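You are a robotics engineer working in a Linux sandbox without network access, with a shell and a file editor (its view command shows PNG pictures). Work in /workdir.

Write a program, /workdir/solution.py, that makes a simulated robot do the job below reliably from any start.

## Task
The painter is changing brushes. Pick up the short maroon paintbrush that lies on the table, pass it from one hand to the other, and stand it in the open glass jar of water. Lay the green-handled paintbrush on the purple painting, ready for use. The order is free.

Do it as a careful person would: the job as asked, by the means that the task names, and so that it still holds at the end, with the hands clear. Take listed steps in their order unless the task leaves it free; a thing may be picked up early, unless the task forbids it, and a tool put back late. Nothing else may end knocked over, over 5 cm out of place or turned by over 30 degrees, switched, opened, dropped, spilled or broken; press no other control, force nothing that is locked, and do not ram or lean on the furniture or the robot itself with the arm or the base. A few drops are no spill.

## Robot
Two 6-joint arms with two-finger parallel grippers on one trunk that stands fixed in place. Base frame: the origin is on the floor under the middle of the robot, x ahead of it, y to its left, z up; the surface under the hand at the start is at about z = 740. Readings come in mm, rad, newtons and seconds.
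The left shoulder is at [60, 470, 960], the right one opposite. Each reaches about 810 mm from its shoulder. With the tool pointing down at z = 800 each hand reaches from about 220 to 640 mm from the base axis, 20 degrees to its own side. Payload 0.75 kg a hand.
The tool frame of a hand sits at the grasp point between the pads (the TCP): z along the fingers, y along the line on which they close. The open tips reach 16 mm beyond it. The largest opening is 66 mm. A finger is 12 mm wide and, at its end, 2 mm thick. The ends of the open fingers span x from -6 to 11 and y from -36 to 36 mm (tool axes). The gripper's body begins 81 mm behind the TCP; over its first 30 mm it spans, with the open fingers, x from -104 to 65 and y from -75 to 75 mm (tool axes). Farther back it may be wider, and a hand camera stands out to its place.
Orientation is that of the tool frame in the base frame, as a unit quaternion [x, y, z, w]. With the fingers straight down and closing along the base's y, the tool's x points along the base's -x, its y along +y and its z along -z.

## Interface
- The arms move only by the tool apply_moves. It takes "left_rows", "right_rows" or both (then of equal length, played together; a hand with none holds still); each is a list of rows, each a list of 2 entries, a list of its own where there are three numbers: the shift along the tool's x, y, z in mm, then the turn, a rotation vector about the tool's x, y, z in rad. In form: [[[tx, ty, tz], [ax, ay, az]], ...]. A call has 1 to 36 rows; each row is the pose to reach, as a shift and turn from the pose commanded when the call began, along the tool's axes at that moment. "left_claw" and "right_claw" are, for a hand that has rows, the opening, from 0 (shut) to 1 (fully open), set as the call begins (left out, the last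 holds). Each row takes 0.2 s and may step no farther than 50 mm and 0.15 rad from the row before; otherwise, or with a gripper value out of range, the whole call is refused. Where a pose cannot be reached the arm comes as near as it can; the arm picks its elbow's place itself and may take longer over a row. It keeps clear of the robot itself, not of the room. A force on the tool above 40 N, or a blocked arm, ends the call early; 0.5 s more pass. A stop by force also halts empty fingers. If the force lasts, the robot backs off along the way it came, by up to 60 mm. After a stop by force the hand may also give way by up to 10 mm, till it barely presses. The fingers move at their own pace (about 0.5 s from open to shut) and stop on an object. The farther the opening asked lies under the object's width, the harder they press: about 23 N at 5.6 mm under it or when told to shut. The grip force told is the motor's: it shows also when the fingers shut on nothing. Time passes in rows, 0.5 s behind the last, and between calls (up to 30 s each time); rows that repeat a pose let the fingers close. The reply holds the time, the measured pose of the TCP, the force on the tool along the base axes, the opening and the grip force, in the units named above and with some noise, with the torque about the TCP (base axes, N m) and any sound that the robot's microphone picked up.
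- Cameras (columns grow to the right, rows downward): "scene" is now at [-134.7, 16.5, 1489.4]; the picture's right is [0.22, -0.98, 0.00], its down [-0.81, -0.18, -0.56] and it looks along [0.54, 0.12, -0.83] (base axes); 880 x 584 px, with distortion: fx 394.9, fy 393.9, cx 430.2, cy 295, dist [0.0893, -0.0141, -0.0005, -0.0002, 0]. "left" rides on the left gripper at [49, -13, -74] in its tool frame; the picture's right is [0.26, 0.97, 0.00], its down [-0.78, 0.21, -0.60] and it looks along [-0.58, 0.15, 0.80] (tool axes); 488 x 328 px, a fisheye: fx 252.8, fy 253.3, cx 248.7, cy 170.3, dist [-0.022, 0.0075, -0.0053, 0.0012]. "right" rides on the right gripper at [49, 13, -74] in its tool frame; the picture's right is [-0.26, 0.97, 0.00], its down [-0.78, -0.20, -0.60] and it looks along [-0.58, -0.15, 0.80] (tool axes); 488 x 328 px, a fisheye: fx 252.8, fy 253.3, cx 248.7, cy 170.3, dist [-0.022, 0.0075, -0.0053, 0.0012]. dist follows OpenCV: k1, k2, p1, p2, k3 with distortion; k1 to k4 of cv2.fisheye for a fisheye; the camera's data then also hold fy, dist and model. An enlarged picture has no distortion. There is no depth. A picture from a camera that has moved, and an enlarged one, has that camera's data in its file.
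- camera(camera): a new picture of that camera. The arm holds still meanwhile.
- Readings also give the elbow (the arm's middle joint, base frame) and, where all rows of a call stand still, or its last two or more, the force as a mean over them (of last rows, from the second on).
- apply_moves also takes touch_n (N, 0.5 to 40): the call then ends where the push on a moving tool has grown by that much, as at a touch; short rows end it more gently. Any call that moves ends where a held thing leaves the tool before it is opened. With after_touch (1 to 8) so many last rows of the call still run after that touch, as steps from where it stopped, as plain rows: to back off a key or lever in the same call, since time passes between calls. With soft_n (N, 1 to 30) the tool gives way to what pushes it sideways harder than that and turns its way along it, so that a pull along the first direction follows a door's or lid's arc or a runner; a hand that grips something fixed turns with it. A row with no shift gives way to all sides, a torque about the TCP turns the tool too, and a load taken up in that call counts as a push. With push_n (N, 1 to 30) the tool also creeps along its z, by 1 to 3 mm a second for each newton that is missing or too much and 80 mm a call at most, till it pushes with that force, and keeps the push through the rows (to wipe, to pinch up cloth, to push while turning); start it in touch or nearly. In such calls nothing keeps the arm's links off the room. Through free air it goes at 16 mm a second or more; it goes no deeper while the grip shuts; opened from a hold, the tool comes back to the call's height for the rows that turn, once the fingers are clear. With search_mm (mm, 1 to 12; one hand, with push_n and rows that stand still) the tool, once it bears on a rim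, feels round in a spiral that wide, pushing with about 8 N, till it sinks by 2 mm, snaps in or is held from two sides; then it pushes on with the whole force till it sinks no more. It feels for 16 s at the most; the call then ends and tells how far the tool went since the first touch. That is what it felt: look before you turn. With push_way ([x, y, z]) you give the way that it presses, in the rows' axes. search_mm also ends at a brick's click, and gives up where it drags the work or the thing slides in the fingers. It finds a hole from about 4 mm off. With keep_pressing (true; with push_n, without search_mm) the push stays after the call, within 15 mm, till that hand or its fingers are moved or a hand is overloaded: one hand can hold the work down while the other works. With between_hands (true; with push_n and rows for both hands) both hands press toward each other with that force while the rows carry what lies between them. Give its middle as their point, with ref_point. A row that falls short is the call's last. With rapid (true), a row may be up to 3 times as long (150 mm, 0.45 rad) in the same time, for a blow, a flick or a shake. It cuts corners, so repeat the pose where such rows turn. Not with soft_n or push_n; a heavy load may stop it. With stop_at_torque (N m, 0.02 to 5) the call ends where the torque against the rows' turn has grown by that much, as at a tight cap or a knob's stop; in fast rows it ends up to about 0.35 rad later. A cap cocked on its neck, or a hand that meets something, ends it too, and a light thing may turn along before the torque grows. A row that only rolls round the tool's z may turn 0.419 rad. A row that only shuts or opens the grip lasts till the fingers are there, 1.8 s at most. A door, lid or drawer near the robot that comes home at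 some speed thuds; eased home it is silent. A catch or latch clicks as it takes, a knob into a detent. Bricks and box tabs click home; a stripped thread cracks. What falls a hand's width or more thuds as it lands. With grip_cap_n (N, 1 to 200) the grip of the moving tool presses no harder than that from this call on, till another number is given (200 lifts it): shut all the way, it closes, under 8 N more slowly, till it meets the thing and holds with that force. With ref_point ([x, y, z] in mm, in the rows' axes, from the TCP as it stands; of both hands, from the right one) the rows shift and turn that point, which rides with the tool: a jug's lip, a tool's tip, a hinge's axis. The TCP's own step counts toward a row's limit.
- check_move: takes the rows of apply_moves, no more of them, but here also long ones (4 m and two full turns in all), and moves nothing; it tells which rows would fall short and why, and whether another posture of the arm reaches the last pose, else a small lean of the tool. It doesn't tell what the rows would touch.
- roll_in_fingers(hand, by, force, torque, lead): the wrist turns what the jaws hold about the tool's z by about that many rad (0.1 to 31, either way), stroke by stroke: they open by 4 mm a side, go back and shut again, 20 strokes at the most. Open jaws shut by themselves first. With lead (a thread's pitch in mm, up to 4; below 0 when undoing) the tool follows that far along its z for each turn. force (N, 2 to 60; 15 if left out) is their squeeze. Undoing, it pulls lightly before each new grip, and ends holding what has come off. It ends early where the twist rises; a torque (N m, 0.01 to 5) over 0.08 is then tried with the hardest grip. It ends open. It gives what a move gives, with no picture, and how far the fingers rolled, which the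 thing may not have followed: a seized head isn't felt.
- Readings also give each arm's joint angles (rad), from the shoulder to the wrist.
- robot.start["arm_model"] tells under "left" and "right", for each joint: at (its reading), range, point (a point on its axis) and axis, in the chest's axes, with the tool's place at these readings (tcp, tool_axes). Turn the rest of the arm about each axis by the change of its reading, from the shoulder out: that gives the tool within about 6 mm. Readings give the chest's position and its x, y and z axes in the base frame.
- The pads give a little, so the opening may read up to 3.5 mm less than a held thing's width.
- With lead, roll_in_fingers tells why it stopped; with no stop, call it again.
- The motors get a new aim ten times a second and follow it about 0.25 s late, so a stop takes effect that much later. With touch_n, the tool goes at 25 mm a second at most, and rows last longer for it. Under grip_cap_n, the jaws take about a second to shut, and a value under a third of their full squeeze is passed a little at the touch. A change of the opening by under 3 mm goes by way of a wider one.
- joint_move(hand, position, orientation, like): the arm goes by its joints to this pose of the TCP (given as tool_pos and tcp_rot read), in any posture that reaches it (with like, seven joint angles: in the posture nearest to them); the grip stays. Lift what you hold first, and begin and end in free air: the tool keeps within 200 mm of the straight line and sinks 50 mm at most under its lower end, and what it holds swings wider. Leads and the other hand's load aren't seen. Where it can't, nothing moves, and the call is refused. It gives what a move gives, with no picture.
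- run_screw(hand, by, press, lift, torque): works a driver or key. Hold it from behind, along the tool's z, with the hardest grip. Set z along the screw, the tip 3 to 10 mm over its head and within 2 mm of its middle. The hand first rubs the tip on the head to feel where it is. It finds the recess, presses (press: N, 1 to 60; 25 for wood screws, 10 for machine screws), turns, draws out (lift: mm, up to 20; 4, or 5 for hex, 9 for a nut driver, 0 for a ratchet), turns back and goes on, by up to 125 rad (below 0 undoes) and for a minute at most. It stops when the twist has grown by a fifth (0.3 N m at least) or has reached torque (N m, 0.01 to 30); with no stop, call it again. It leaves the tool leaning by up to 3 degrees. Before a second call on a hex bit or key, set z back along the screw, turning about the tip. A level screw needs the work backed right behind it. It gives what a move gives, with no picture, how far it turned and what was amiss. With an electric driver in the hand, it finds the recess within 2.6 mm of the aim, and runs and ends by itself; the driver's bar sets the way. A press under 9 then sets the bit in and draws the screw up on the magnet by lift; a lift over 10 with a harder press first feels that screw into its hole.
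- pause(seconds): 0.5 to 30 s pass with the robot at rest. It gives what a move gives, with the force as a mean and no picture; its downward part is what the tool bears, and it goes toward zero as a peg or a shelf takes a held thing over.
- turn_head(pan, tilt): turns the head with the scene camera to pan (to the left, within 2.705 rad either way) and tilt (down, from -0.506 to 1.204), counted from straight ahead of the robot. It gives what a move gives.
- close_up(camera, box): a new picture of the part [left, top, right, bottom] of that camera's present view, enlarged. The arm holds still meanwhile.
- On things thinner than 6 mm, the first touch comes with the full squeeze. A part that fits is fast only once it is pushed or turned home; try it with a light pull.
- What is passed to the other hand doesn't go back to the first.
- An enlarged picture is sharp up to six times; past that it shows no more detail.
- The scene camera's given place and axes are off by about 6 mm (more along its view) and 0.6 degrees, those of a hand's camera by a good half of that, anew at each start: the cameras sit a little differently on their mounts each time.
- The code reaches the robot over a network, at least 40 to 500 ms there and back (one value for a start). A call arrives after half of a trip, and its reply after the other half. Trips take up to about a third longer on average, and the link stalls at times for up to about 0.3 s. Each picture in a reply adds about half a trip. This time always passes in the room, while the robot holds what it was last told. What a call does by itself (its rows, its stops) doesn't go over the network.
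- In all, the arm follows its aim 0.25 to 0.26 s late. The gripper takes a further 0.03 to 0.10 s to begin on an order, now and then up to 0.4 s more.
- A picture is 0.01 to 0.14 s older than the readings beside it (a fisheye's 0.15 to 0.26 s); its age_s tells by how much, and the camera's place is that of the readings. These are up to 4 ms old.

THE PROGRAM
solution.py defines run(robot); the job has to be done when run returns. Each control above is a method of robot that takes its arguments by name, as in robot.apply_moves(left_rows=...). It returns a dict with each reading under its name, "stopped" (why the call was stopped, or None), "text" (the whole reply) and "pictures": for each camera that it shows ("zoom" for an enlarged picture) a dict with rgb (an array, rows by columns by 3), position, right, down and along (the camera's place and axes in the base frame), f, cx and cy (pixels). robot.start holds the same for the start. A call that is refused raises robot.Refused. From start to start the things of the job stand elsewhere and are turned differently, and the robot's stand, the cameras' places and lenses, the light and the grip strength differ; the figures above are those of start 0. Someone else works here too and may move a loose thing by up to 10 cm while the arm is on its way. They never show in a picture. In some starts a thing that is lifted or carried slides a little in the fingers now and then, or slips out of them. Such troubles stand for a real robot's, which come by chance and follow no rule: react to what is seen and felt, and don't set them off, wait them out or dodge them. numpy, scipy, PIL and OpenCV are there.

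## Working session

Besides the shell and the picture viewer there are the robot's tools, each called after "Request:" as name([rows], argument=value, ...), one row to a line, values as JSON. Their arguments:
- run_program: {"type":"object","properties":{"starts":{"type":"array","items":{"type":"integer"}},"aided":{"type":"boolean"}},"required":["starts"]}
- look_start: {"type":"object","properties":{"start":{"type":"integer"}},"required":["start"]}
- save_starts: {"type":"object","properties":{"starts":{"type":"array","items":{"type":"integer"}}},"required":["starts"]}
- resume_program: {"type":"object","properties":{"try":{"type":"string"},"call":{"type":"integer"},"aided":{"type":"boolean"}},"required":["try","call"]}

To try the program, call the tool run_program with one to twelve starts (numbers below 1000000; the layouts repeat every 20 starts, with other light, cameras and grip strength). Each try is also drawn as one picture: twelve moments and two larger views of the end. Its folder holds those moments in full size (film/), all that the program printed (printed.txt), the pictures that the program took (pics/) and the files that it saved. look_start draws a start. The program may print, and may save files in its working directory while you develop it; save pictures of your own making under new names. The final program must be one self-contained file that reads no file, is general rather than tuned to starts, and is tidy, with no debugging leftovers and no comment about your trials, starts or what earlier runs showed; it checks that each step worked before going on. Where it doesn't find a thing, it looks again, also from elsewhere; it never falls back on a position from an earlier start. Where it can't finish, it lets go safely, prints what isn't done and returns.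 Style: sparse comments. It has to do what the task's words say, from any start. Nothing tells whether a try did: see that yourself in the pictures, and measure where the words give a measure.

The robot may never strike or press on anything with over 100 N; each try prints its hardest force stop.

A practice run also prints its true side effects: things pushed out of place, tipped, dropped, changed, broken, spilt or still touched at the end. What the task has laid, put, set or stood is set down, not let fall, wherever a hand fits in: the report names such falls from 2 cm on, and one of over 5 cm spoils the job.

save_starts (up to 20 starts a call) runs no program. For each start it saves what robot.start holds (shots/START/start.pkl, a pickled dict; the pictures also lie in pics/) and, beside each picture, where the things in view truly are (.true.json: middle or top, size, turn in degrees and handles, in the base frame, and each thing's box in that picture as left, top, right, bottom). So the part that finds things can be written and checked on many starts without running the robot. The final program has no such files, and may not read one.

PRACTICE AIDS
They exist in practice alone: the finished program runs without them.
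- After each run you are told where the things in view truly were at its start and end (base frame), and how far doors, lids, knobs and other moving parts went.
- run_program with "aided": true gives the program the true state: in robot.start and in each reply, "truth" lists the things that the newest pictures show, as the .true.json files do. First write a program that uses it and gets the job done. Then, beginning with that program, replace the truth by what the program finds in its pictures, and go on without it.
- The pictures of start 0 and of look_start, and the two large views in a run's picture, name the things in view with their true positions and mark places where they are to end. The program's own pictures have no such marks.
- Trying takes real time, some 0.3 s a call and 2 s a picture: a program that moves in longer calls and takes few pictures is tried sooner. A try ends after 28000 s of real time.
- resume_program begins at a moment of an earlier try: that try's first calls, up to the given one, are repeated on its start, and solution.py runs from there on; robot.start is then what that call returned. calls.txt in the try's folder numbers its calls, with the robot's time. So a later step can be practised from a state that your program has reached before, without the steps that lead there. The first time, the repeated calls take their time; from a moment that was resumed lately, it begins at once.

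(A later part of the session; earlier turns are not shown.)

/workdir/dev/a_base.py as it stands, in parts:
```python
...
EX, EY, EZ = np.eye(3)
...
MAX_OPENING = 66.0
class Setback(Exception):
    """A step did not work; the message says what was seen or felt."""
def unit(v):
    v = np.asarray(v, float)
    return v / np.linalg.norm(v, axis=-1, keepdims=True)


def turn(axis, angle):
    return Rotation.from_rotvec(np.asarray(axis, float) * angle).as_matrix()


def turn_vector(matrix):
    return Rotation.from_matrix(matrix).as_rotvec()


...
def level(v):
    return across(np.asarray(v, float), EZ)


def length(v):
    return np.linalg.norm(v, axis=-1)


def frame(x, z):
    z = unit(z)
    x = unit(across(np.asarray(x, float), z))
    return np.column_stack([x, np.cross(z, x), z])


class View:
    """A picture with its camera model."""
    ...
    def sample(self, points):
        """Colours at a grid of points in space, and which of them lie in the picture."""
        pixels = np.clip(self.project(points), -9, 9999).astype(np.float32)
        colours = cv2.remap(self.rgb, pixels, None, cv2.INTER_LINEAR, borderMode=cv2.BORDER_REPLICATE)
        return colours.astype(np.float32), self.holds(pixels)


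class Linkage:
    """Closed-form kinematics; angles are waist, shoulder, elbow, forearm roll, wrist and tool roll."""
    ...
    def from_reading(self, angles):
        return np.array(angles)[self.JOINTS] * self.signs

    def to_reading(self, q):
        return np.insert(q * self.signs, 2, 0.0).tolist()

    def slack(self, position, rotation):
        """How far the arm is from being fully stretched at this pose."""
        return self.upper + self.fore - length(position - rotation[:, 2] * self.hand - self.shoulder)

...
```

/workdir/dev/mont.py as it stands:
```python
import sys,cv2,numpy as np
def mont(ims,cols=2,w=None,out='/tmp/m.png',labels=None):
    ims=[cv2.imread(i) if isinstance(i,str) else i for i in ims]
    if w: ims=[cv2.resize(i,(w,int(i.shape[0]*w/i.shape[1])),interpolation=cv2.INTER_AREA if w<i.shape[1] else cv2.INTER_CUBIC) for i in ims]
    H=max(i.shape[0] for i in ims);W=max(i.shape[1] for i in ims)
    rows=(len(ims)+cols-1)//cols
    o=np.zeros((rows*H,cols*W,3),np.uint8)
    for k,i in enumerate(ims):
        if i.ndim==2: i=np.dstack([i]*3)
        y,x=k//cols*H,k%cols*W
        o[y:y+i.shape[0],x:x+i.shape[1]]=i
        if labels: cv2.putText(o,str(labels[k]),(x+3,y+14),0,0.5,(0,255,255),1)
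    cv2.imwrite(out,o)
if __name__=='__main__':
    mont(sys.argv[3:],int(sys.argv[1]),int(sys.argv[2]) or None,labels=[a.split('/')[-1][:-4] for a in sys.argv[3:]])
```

View /tmp/m.png

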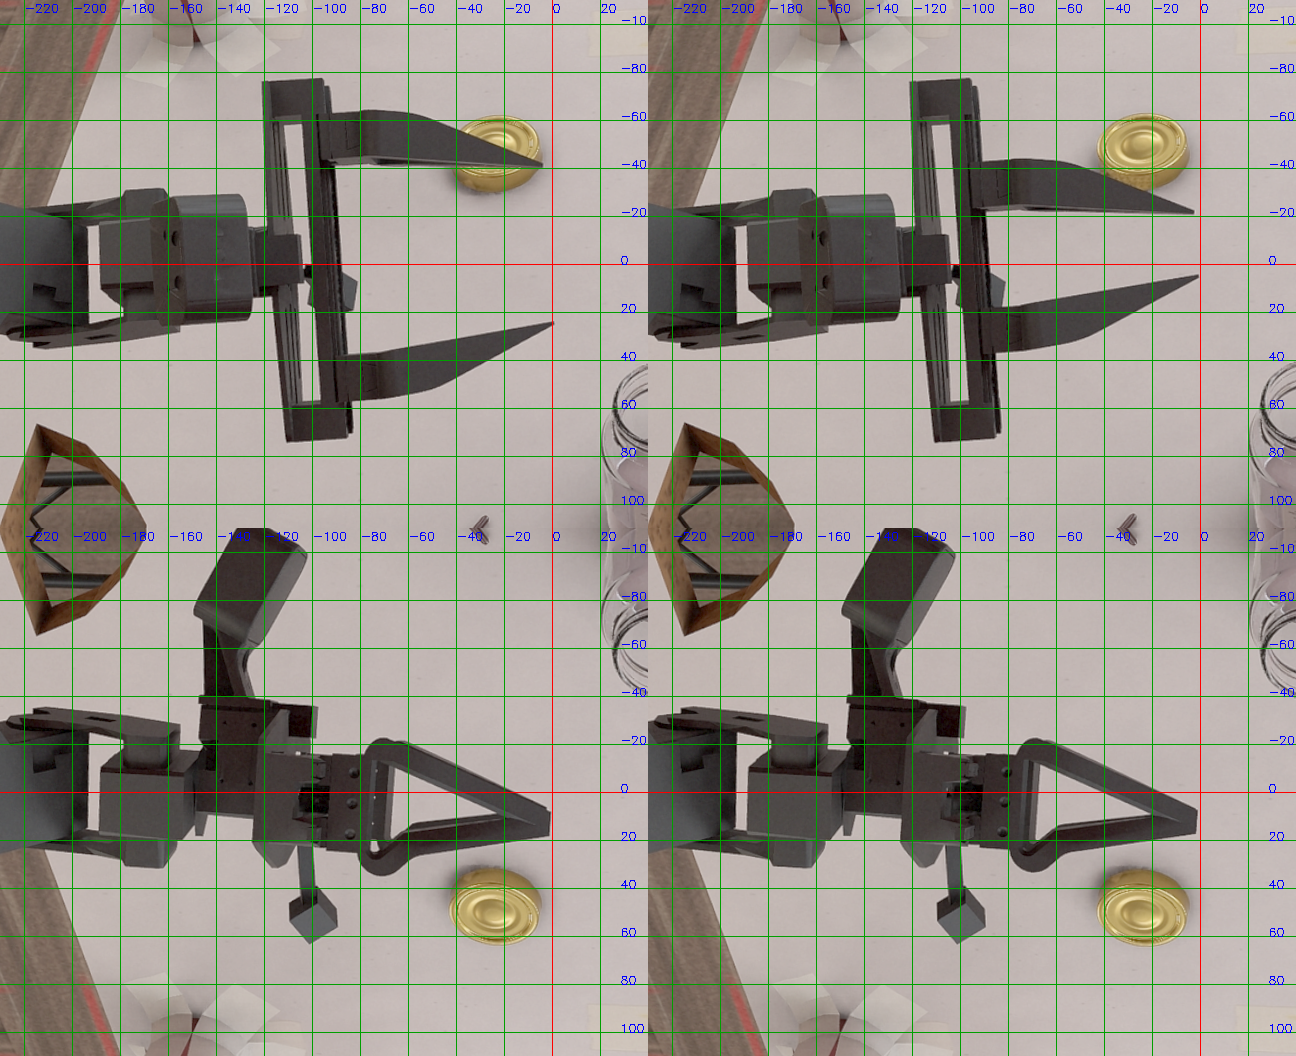

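```bash
cd /workdir; cat > dev/tools.py <<'E'
import sys,json,pickle,glob,os
sys.path.insert(0,'/workdir/dev')
import numpy as np,cv2
from mont import mont
def truth(s):
    T={}
    for c in ['left','right','scene']:
        for t in json.load(open(f'/workdir/shots/{s%20}/pics/000_{c}.true.json'))['things']:
            if t['name']=='flat paintbrush' and t['size'][0]!=240: continue
            T[t['name']]=t
    return T
def start(s): return pickle.load(open(f'/workdir/shots/{s}/start.pkl','rb'))
def pic(path):
    d=json.load(open(path.replace('.png','.json'))); d['rgb']=cv2.imread(path)[...,::-1]; return d
E
cat > /tmp/g.py <<'E'
import sys; sys.path.insert(0,'dev')
from a_base import *
from tools import *
ims=[]
for s in [0,1,2,3,4,5,6,7,9,13,16,18]:
    v=View(start(s)['pictures']['scene']); T=truth(s)
    S=0.5
    xs=np.arange(800,100,-1/S); ys=np.arange(650,-520,-1/S)
    P=np.stack(np.broadcast_arrays(xs[:,None],ys[None,:],744.),-1)
    im,ok=v.sample(P); im=im.astype(np.uint8)[...,::-1].copy()
    px=lambda p:(int(round((650-p[1])*S)),int(round((800-p[0])*S)))
    for n in ['short maroon paintbrush','flat paintbrush','painted canvas panel']:
        t=T[n];R=turn(EZ,np.radians(t['yaw']))
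        for a in(-1,1):
            for b in((-1,1) if 'canvas' in n else (0,)):
                cv2.circle(im,px(t['centre']+R@[a*t['size'][0]/2,b*t['size'][1]/2,0]),2,(0,0,255),-1)
    ims.append(im)
    # plate edge
    xs=np.arange(100,220,.5);e=[]
    for y in(-250,0,250):
        c,_=v.sample(np.stack(np.broadcast_arrays(xs[:,None],np.arange(y-10,y+10)[None,:]*1.,833.),-1))
        e.append(xs[np.argmax(np.diff(c.mean((1,2))))])
    print(s,e)
mont(ims,3)
E
python3 /tmp/g.py
```

```text
0 [np.float64(172.5), np.float64(174.5), np.float64(176.5)]
1 [np.float64(169.0), np.float64(169.0), np.float64(169.0)]
2 [np.float64(191.5), np.float64(191.5), np.float64(190.5)]
3 [np.float64(178.5), np.float64(179.5), np.float64(205.0)]
4 [np.float64(193.5), np.float64(194.0), np.float64(194.5)]
5 [np.float64(183.5), np.float64(183.0), np.float64(183.0)]
6 [np.float64(171.0), np.float64(172.0), np.float64(172.0)]
7 [np.float64(187.5), np.float64(187.0), np.float64(187.5)]
9 [np.float64(180.0), np.float64(180.5), np.float64(181.5)]
13 [np.float64(177.5), np.float64(179.5), np.float64(176.5)]
16 [np.float64(179.0), np.float64(178.5), np.float64(199.0)]
18 [np.float64(165.0), np.float64(167.0), np.float64(169.0)]
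```

View /tmp/m.png

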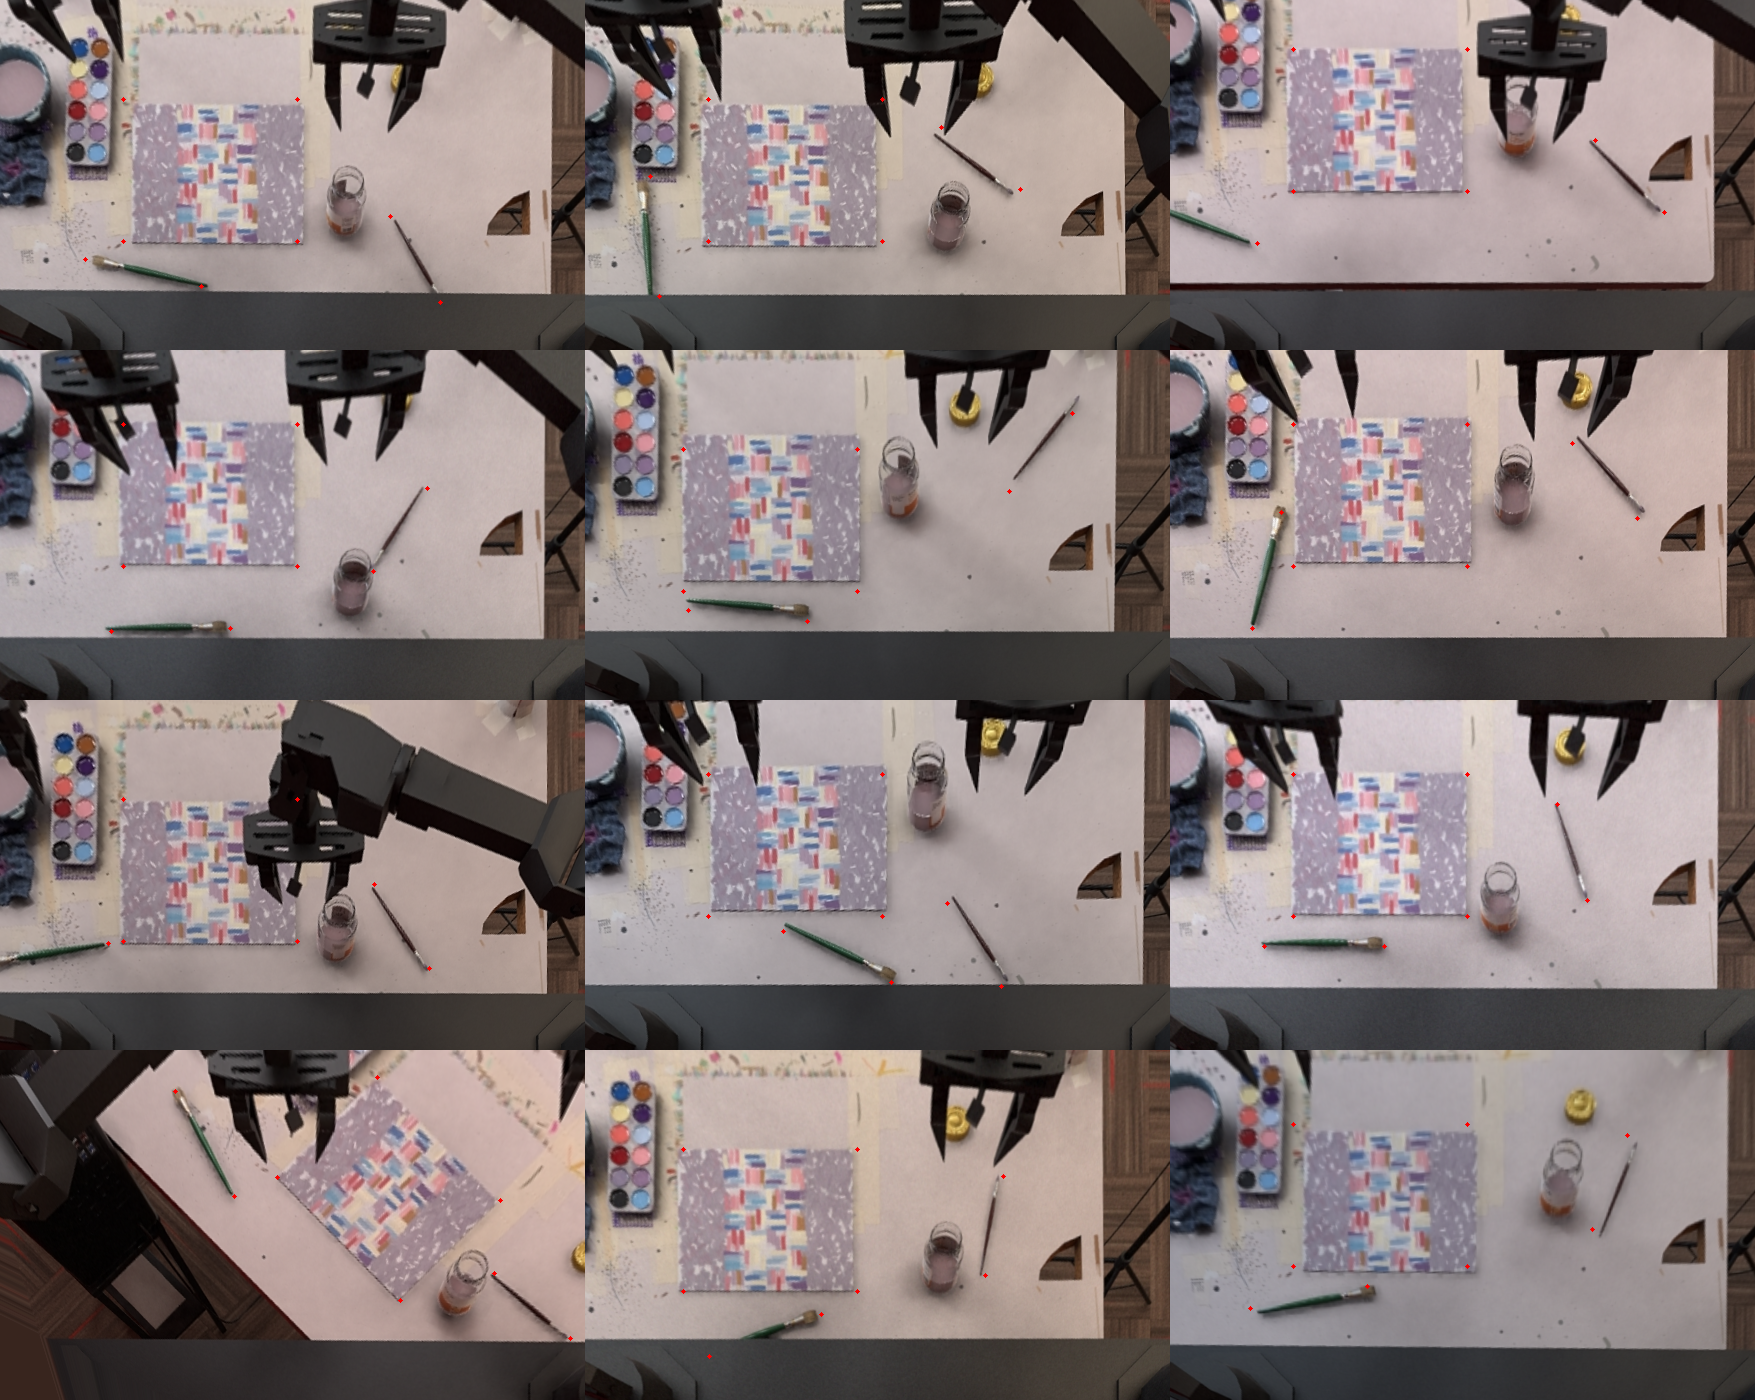

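```bash
cd /workdir; cat > dev/b_arm.py <<'E'


def box_points(xs, ys, zs, spacing=13):
    ticks = [np.linspace(a, b, int(np.ceil(abs(b - a) / spacing)) + 1) for a, b in (xs, ys, zs)]
    return np.array(list(itertools.product(*ticks)))


def hand_points(opening):
    """Points all over the gripper and wrist, in the tool frame."""
    parts = [box_points((-22, 22), (-75, 75), (-104, -77)), box_points((38, 64), (-24, 24), (-94, -72)),
             box_points((-112, -60), (-22, 22), (-134, -86), 26), box_points((-36, 36), (-34, 34), (-230, -110), 36)]
    for z, side in itertools.product(range(16, -76, -13), (-1, 1)):
        wide, thick = np.interp(z, [-55, 16], [27, 6]), np.interp(z, [-45, 16], [26, 2])
        parts.append(box_points((-wide, wide), (side * opening / 2, side * (opening / 2 + thick)), (z, z), 27))
    return np.vstack(parts)


def blend(start, end, step=25.0, angle=0.1):
    """Poses along the straight way from one pose to another, without the first."""
    (p, r), (q, s) = start, end
    twist = turn_vector(r.T @ s)
    count = int(np.ceil(max(length(q - p) / step, length(twist) / angle, 1)))
    return [(p + (q - p) * t, r @ turn(twist, t)) for t in np.arange(1, count + 1) / count]


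class Arm:
    """One arm, with the pose last commanded (aim) and the readings last taken."""

    def __init__(self, robot, side):
        self.robot, self.side = robot, side
        self.linkage = Linkage(robot.start["arm_model"][side], robot.start["chest position"])
        self.outward = np.sign(self.linkage.shoulder[1])
        self.read(robot.start)
        self.aim = self.pose
        self.parked = False

    def read(self, reply):
        self.position = np.array(reply[self.side + "_tool_pos"], float)
        self.rotation = Rotation.from_quat(reply[self.side + "_tcp_rot"]).as_matrix()
        self.pose = self.position, self.rotation
        self.width = reply[self.side + "_grip_width"]
        self.force = np.array(reply[self.side + "_force"], float)
        self.angles = self.linkage.from_reading(reply[self.side + "_joint angles"])

    def play(self, poses, opening=None):
        self.parked = False
        for first in range(0, len(poses), 36):
            batch = poses[first:first + 36]
            p, r = self.aim
            order = {self.side + "_rows": [[(r.T @ (q - p)).tolist(), turn_vector(r.T @ s).tolist()] for q, s in batch]}
            if opening is not None:
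                order[self.side + "_claw"] = float(np.clip(opening / MAX_OPENING, 0, 1))
            reply = self.robot.apply_moves(**order)
            self.read(reply)
            self.aim = batch[-1]
            if reply["stopped"]:
                self.aim = self.pose
                raise Setback(f"the {self.side} arm was stopped: {reply['stopped']}")

    def rest(self):
        for _ in range(6):
            before = self.position
            self.read(self.robot.pause(seconds=0.5))
            if length(self.position - before) < 1.2:
                return

    def glide(self, position, rotation, step=25.0, opening=None):
        self.play(blend(self.aim, (position, rotation), step) + [(position, rotation)], opening)
        self.rest()

    def steer(self, position, rotation, step=15.0):
        """Move so that the readings, which trail the aim, come to this pose."""
        self.glide(position + np.clip(self.aim[0] - self.position, -15, 15), rotation, step)

    def swing(self, position, rotation):
        postures = self.linkage.postures(position, rotation)
        if not postures:
            raise Setback(f"the {self.side} arm has no posture for {np.round(position)}")
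        try:
            reply = self.robot.joint_move(hand=self.side, position=position.tolist(),
                                          orientation=Rotation.from_matrix(rotation).as_quat().tolist(),
                                          like=self.linkage.to_reading(postures[0]))
        except self.robot.Refused as refusal:
            raise Setback(f"the {self.side} arm refused a move: {refusal}")
        self.parked = False
        self.read(reply)
        self.aim = self.pose if reply["stopped"] else (position, rotation)
        if reply["stopped"]:
            raise Setback(f"the {self.side} arm was stopped: {reply['stopped']}")
        self.rest()

    def set_fingers(self, opening):
        self.play([self.aim] * 3, opening)

    def within_reach(self, position, rotation, slack=12.0):
        """The place drawn back toward the shoulder as far as the arm needs."""
        back = unit(level(self.linkage.shoulder - position + rotation[:, 2] * self.linkage.hand))
        for distance in range(0, 400, 5):
            if self.linkage.slack(position + distance * back, rotation) >= slack:
                break
        return position + distance * back

    def can_follow(self, poses, angles=None):
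        """Whether the joints can run through these poses without a limit or a jump."""
        for pose in poses:
            postures = self.linkage.postures(*pose)
            if angles is not None:
                postures = [q for q in postures if np.abs(q - angles).max() < 0.7]
            if not postures:
                return False
            angles = postures[0]
        return True

    def rise(self, height):
        p, r = self.aim
        if p[2] < height - 5:
            steps = np.linspace(p[2], height, int((height - p[2]) / 20) + 2)[1:]
            self.play([(self.within_reach(level(p) + z * EZ, r, 5), r) for z in steps])
            self.rest()

    def park(self):
        if not self.parked:
            self.rise(TRAVEL_Z)
            self.swing(self.linkage.shoulder + [240, 0, 130], frame(-EX, -EZ))
            self.parked = True

    def feel_down(self, depth, step=3.0):
        """Go down in small steps till the hand no longer follows; tells whether it touched."""
        heights = [self.position[2]]
        moving = False
        for _ in range(int(depth / step)):
            p, r = self.aim
            self.play([(p - step * EZ, r)] * 2)
            heights.append(self.position[2])
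            stalled = len(heights) > 2 and heights[-3] - heights[-1] < 0.6 * step
            if self.force[2] > 16 or (stalled and moving):
                self.play([(p + 0.5 * step * EZ, r)] * 2)
                return True
            moving = moving or heights[-2] - heights[-1] > 0.6 * step
        return False
E
cat > /tmp/g.py <<'E'
import sys; sys.path.insert(0,'dev')
from tools import *
exec(open('dev/a_base.py').read()+open('dev/b_arm.py').read())
from scipy.spatial import cKDTree
S=start(0)
K={h:Linkage(S['arm_model'][h],S['chest position']) for h in('left','right')}
print(vars(K['left']))
def hold(d,n,th,sg):
    return frame(sg*d, n*np.cos(th)+d*np.sin(th))
HP=hand_points(50); print(len(HP))
for H in ([450,60,910],[480,0,910],[380,80,910]):
  for yaw in (0,20,-20):
    d=turn(EZ,np.radians(yaw))@EX; side=np.cross(EZ,d)
    for a,b in ((60,50),):
        a,b=np.radians([a,b])
        RL=hold(d,-side*np.sin(b)-EZ*np.cos(b),np.radians(25),1); pL=H-80*d
        o=[]
        for sg in(1,-1):
          for th in (-25,0,25):
            RR=hold(d,side*np.sin(a)-EZ*np.cos(a),np.radians(th),sg); pR=H-11*RR[:,2]
            q=K['right'].postures(pR,RR)
            c=cKDTree(HP@RL.T+pL).query(HP@RR.T+pR)[0].min()
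            o.append(f"{np.round(q[0][3:],1) if q else None} {c:.0f}")
        q=K['left'].postures(pL,RL)
        print(H,yaw,np.round(q[0][3:],1) if q else None,o)
E
python3 /tmp/g.py
```

```text
{'signs': array([-1.,  1.,  1., -1.,  1., -1.]), 'shoulder': array([ 60., 470., 960.]), 'upper': np.float64(305.80336819597005), 'fore': np.float64(300.0379142708467), 'hand': np.float64(199.8127373317327), 'crook': np.float64(0.1962207447076545), 'low': array([-3.05433, -1.81514,  0.03491, -3.05433, -1.8326 , -3.05433]), 'high': array([3.05433, 1.22173, 3.10669, 3.05433, 2.19911, 3.05433])}
465
[450, 60, 910] 0 [ 0.7 -0.2  1.3] ['None 63', '[-1.9 -0.8 -0.1] 53', '[-1.  -0.2 -0.9] 22', 'None 63', '[ 1.2  0.8 -0.1] 53', '[-1.  -0.2  2.3] 15']
[450, 60, 910] 20 [ 1.7  0.3 -0.1] ['None 63', '[-2.1 -1.2 -0. ] 53', '[1.5 0.6 2.7] 22', 'None 63', '[ 1.1  1.2 -0. ] 53', '[ 1.5  0.6 -0.5] 15']
[450, 60, 910] -20 [-1.6  0.6 -2.3] ['[-1.9 -0.9  0.1] 63', '[-1.7 -0.3 -0.1] 53', '[ 1.3 -0.3 -2.9] 22', '[1.3 0.9 0.1] 63', '[ 1.5  0.3 -0.1] 53', '[ 1.3 -0.3  0.2] 15']
[480, 0, 910] 0 [ 1.3 -0.1  0.7] ['[ 1.1  1.5 -3. ] 63', '[1.3 0.8 3. ] 53', '[-1.1 -0.3 -0.9] 22', '[1.1 1.5 0.2] 63', '[ 1.3  0.8 -0.2] 53', '[-1.1 -0.3  2.3] 15']
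[480, 0, 910] 20 [1.3 0.3 0.4] ['None 63', '[-2.  -1.3 -0.1] 53', '[1.5 0.7 2.6] 22', 'None 63', '[ 1.1  1.3 -0.1] 53', '[ 1.5  0.7 -0.6] 15']
[480, 0, 910] -20 [-1.4  0.5 -2.6] ['[-1.9 -1.   0. ] 63', '[1.5 0.5 2.9] 53', '[ 0.7 -0.2 -2.4] 22', '[1.3 1.  0. ] 63', '[ 1.5  0.5 -0.3] 53', '[ 0.7 -0.2  0.7] 15']
[380, 80, 910] 0 [ 0.  -0.2  1.9] ['[-2.  -1.2  0.1] 63', '[1.4 0.6 3. ] 53', '[-0.2 -0.2 -1.6] 22', '[1.2 1.2 0.1] 63', '[ 1.4  0.6 -0.2] 53', '[-0.2 -0.2  1.6] 15']
[380, 80, 910] 20 [-1.4 -0.4  2.9] ['None 63', '[-2.  -1.  -0.1] 53', '[-1.4 -0.5 -0.6] 22', 'None 63', '[ 1.2  1.  -0.1] 53', '[-1.4 -0.5  2.5] 15']
[380, 80, 910] -20 [ 1.3 -0.5  1. ] ['[-1.8 -0.8 -0. ] 63', '[-1.3 -0.2 -0.4] 53', '[ 1.3 -0.4 -2.9] 22', '[ 1.4  0.8 -0. ] 63', '[-1.3 -0.2  2.8] 53', '[ 1.3 -0.4  0.2] 15']
```

```bash
cd /workdir; cat > /tmp/g.py <<'E'
import sys; sys.path.insert(0,'dev')
from a_base import *
from tools import *
T=truth(0); ims=[]
for f,n in (('001','short maroon paintbrush'),('002','flat paintbrush')):
    v=View(pic(f'runs/002_start0/pics/{f}_zoom.png')); t=T[n]; d=turn(EZ,np.radians(t['yaw']))@EX; e=np.cross(EZ,d)
    S=5
    ss=np.arange(-140,140,1/S); tt=np.arange(-22,22,1/S)
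    im,_=v.sample(np.array(t['centre'])+[-4,-15,0]+ss[None,:,None]*d+tt[:,None,None]*e)
    im=im.astype(np.uint8)[...,::-1].copy()
    for s in range(-140,140,10):
        cv2.line(im,((s+140)*S,0),((s+140)*S,30),(0,0,255)); cv2.putText(im,str(s),((s+140)*S,42),0,0.4,(255,0,0))
    ims.append(im)
    print(im[::6,170*S][8:30,::-1].tolist())
v=View(pic(f'runs/002_start0/pics/001_zoom.png'))
ss=np.arange(-140,140,1/S); tt=np.arange(-44,44,1/S)
im,_=v.sample(np.array([366,-41,842.])+ss[None,:,None]*EX+tt[:,None,None]*EY); im=im.astype(np.uint8)[...,::-1].copy()
for s in range(-40,50,10):
    cv2.line(im,(900,(s+44)*S),(930,(s+44)*S),(0,0,255)); cv2.putText(im,str(s),(935,(s+44)*S),0,0.4,(255,0,0))
cv2.imwrite('/tmp/m.png',np.vstack(ims+[im]))
E
python3 /tmp/g.py
```

```text
[[46, 41, 39], [28, 15, 15], [31, 15, 14], [34, 14, 13], [36, 15, 15], [50, 33, 32], [46, 28, 25], [77, 62, 56], [56, 41, 37], [125, 113, 108], [125, 113, 109], [127, 115, 111], [130, 118, 115], [133, 121, 117], [138, 126, 123], [141, 129, 124], [140, 128, 123], [142, 129, 125], [143, 130, 127], [144, 131, 126], [142, 129, 124], [143, 131, 128]]
[[134, 126, 126], [132, 124, 123], [129, 123, 121], [70, 86, 70], [40, 76, 52], [40, 73, 52], [50, 76, 59], [79, 99, 89], [35, 59, 44], [23, 50, 32], [20, 44, 28], [17, 38, 24], [18, 32, 21], [23, 29, 23], [57, 56, 53], [7, 5, 3], [22, 19, 19], [46, 42, 41], [70, 64, 64], [94, 86, 87], [111, 104, 104], [119, 110, 109]]
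```

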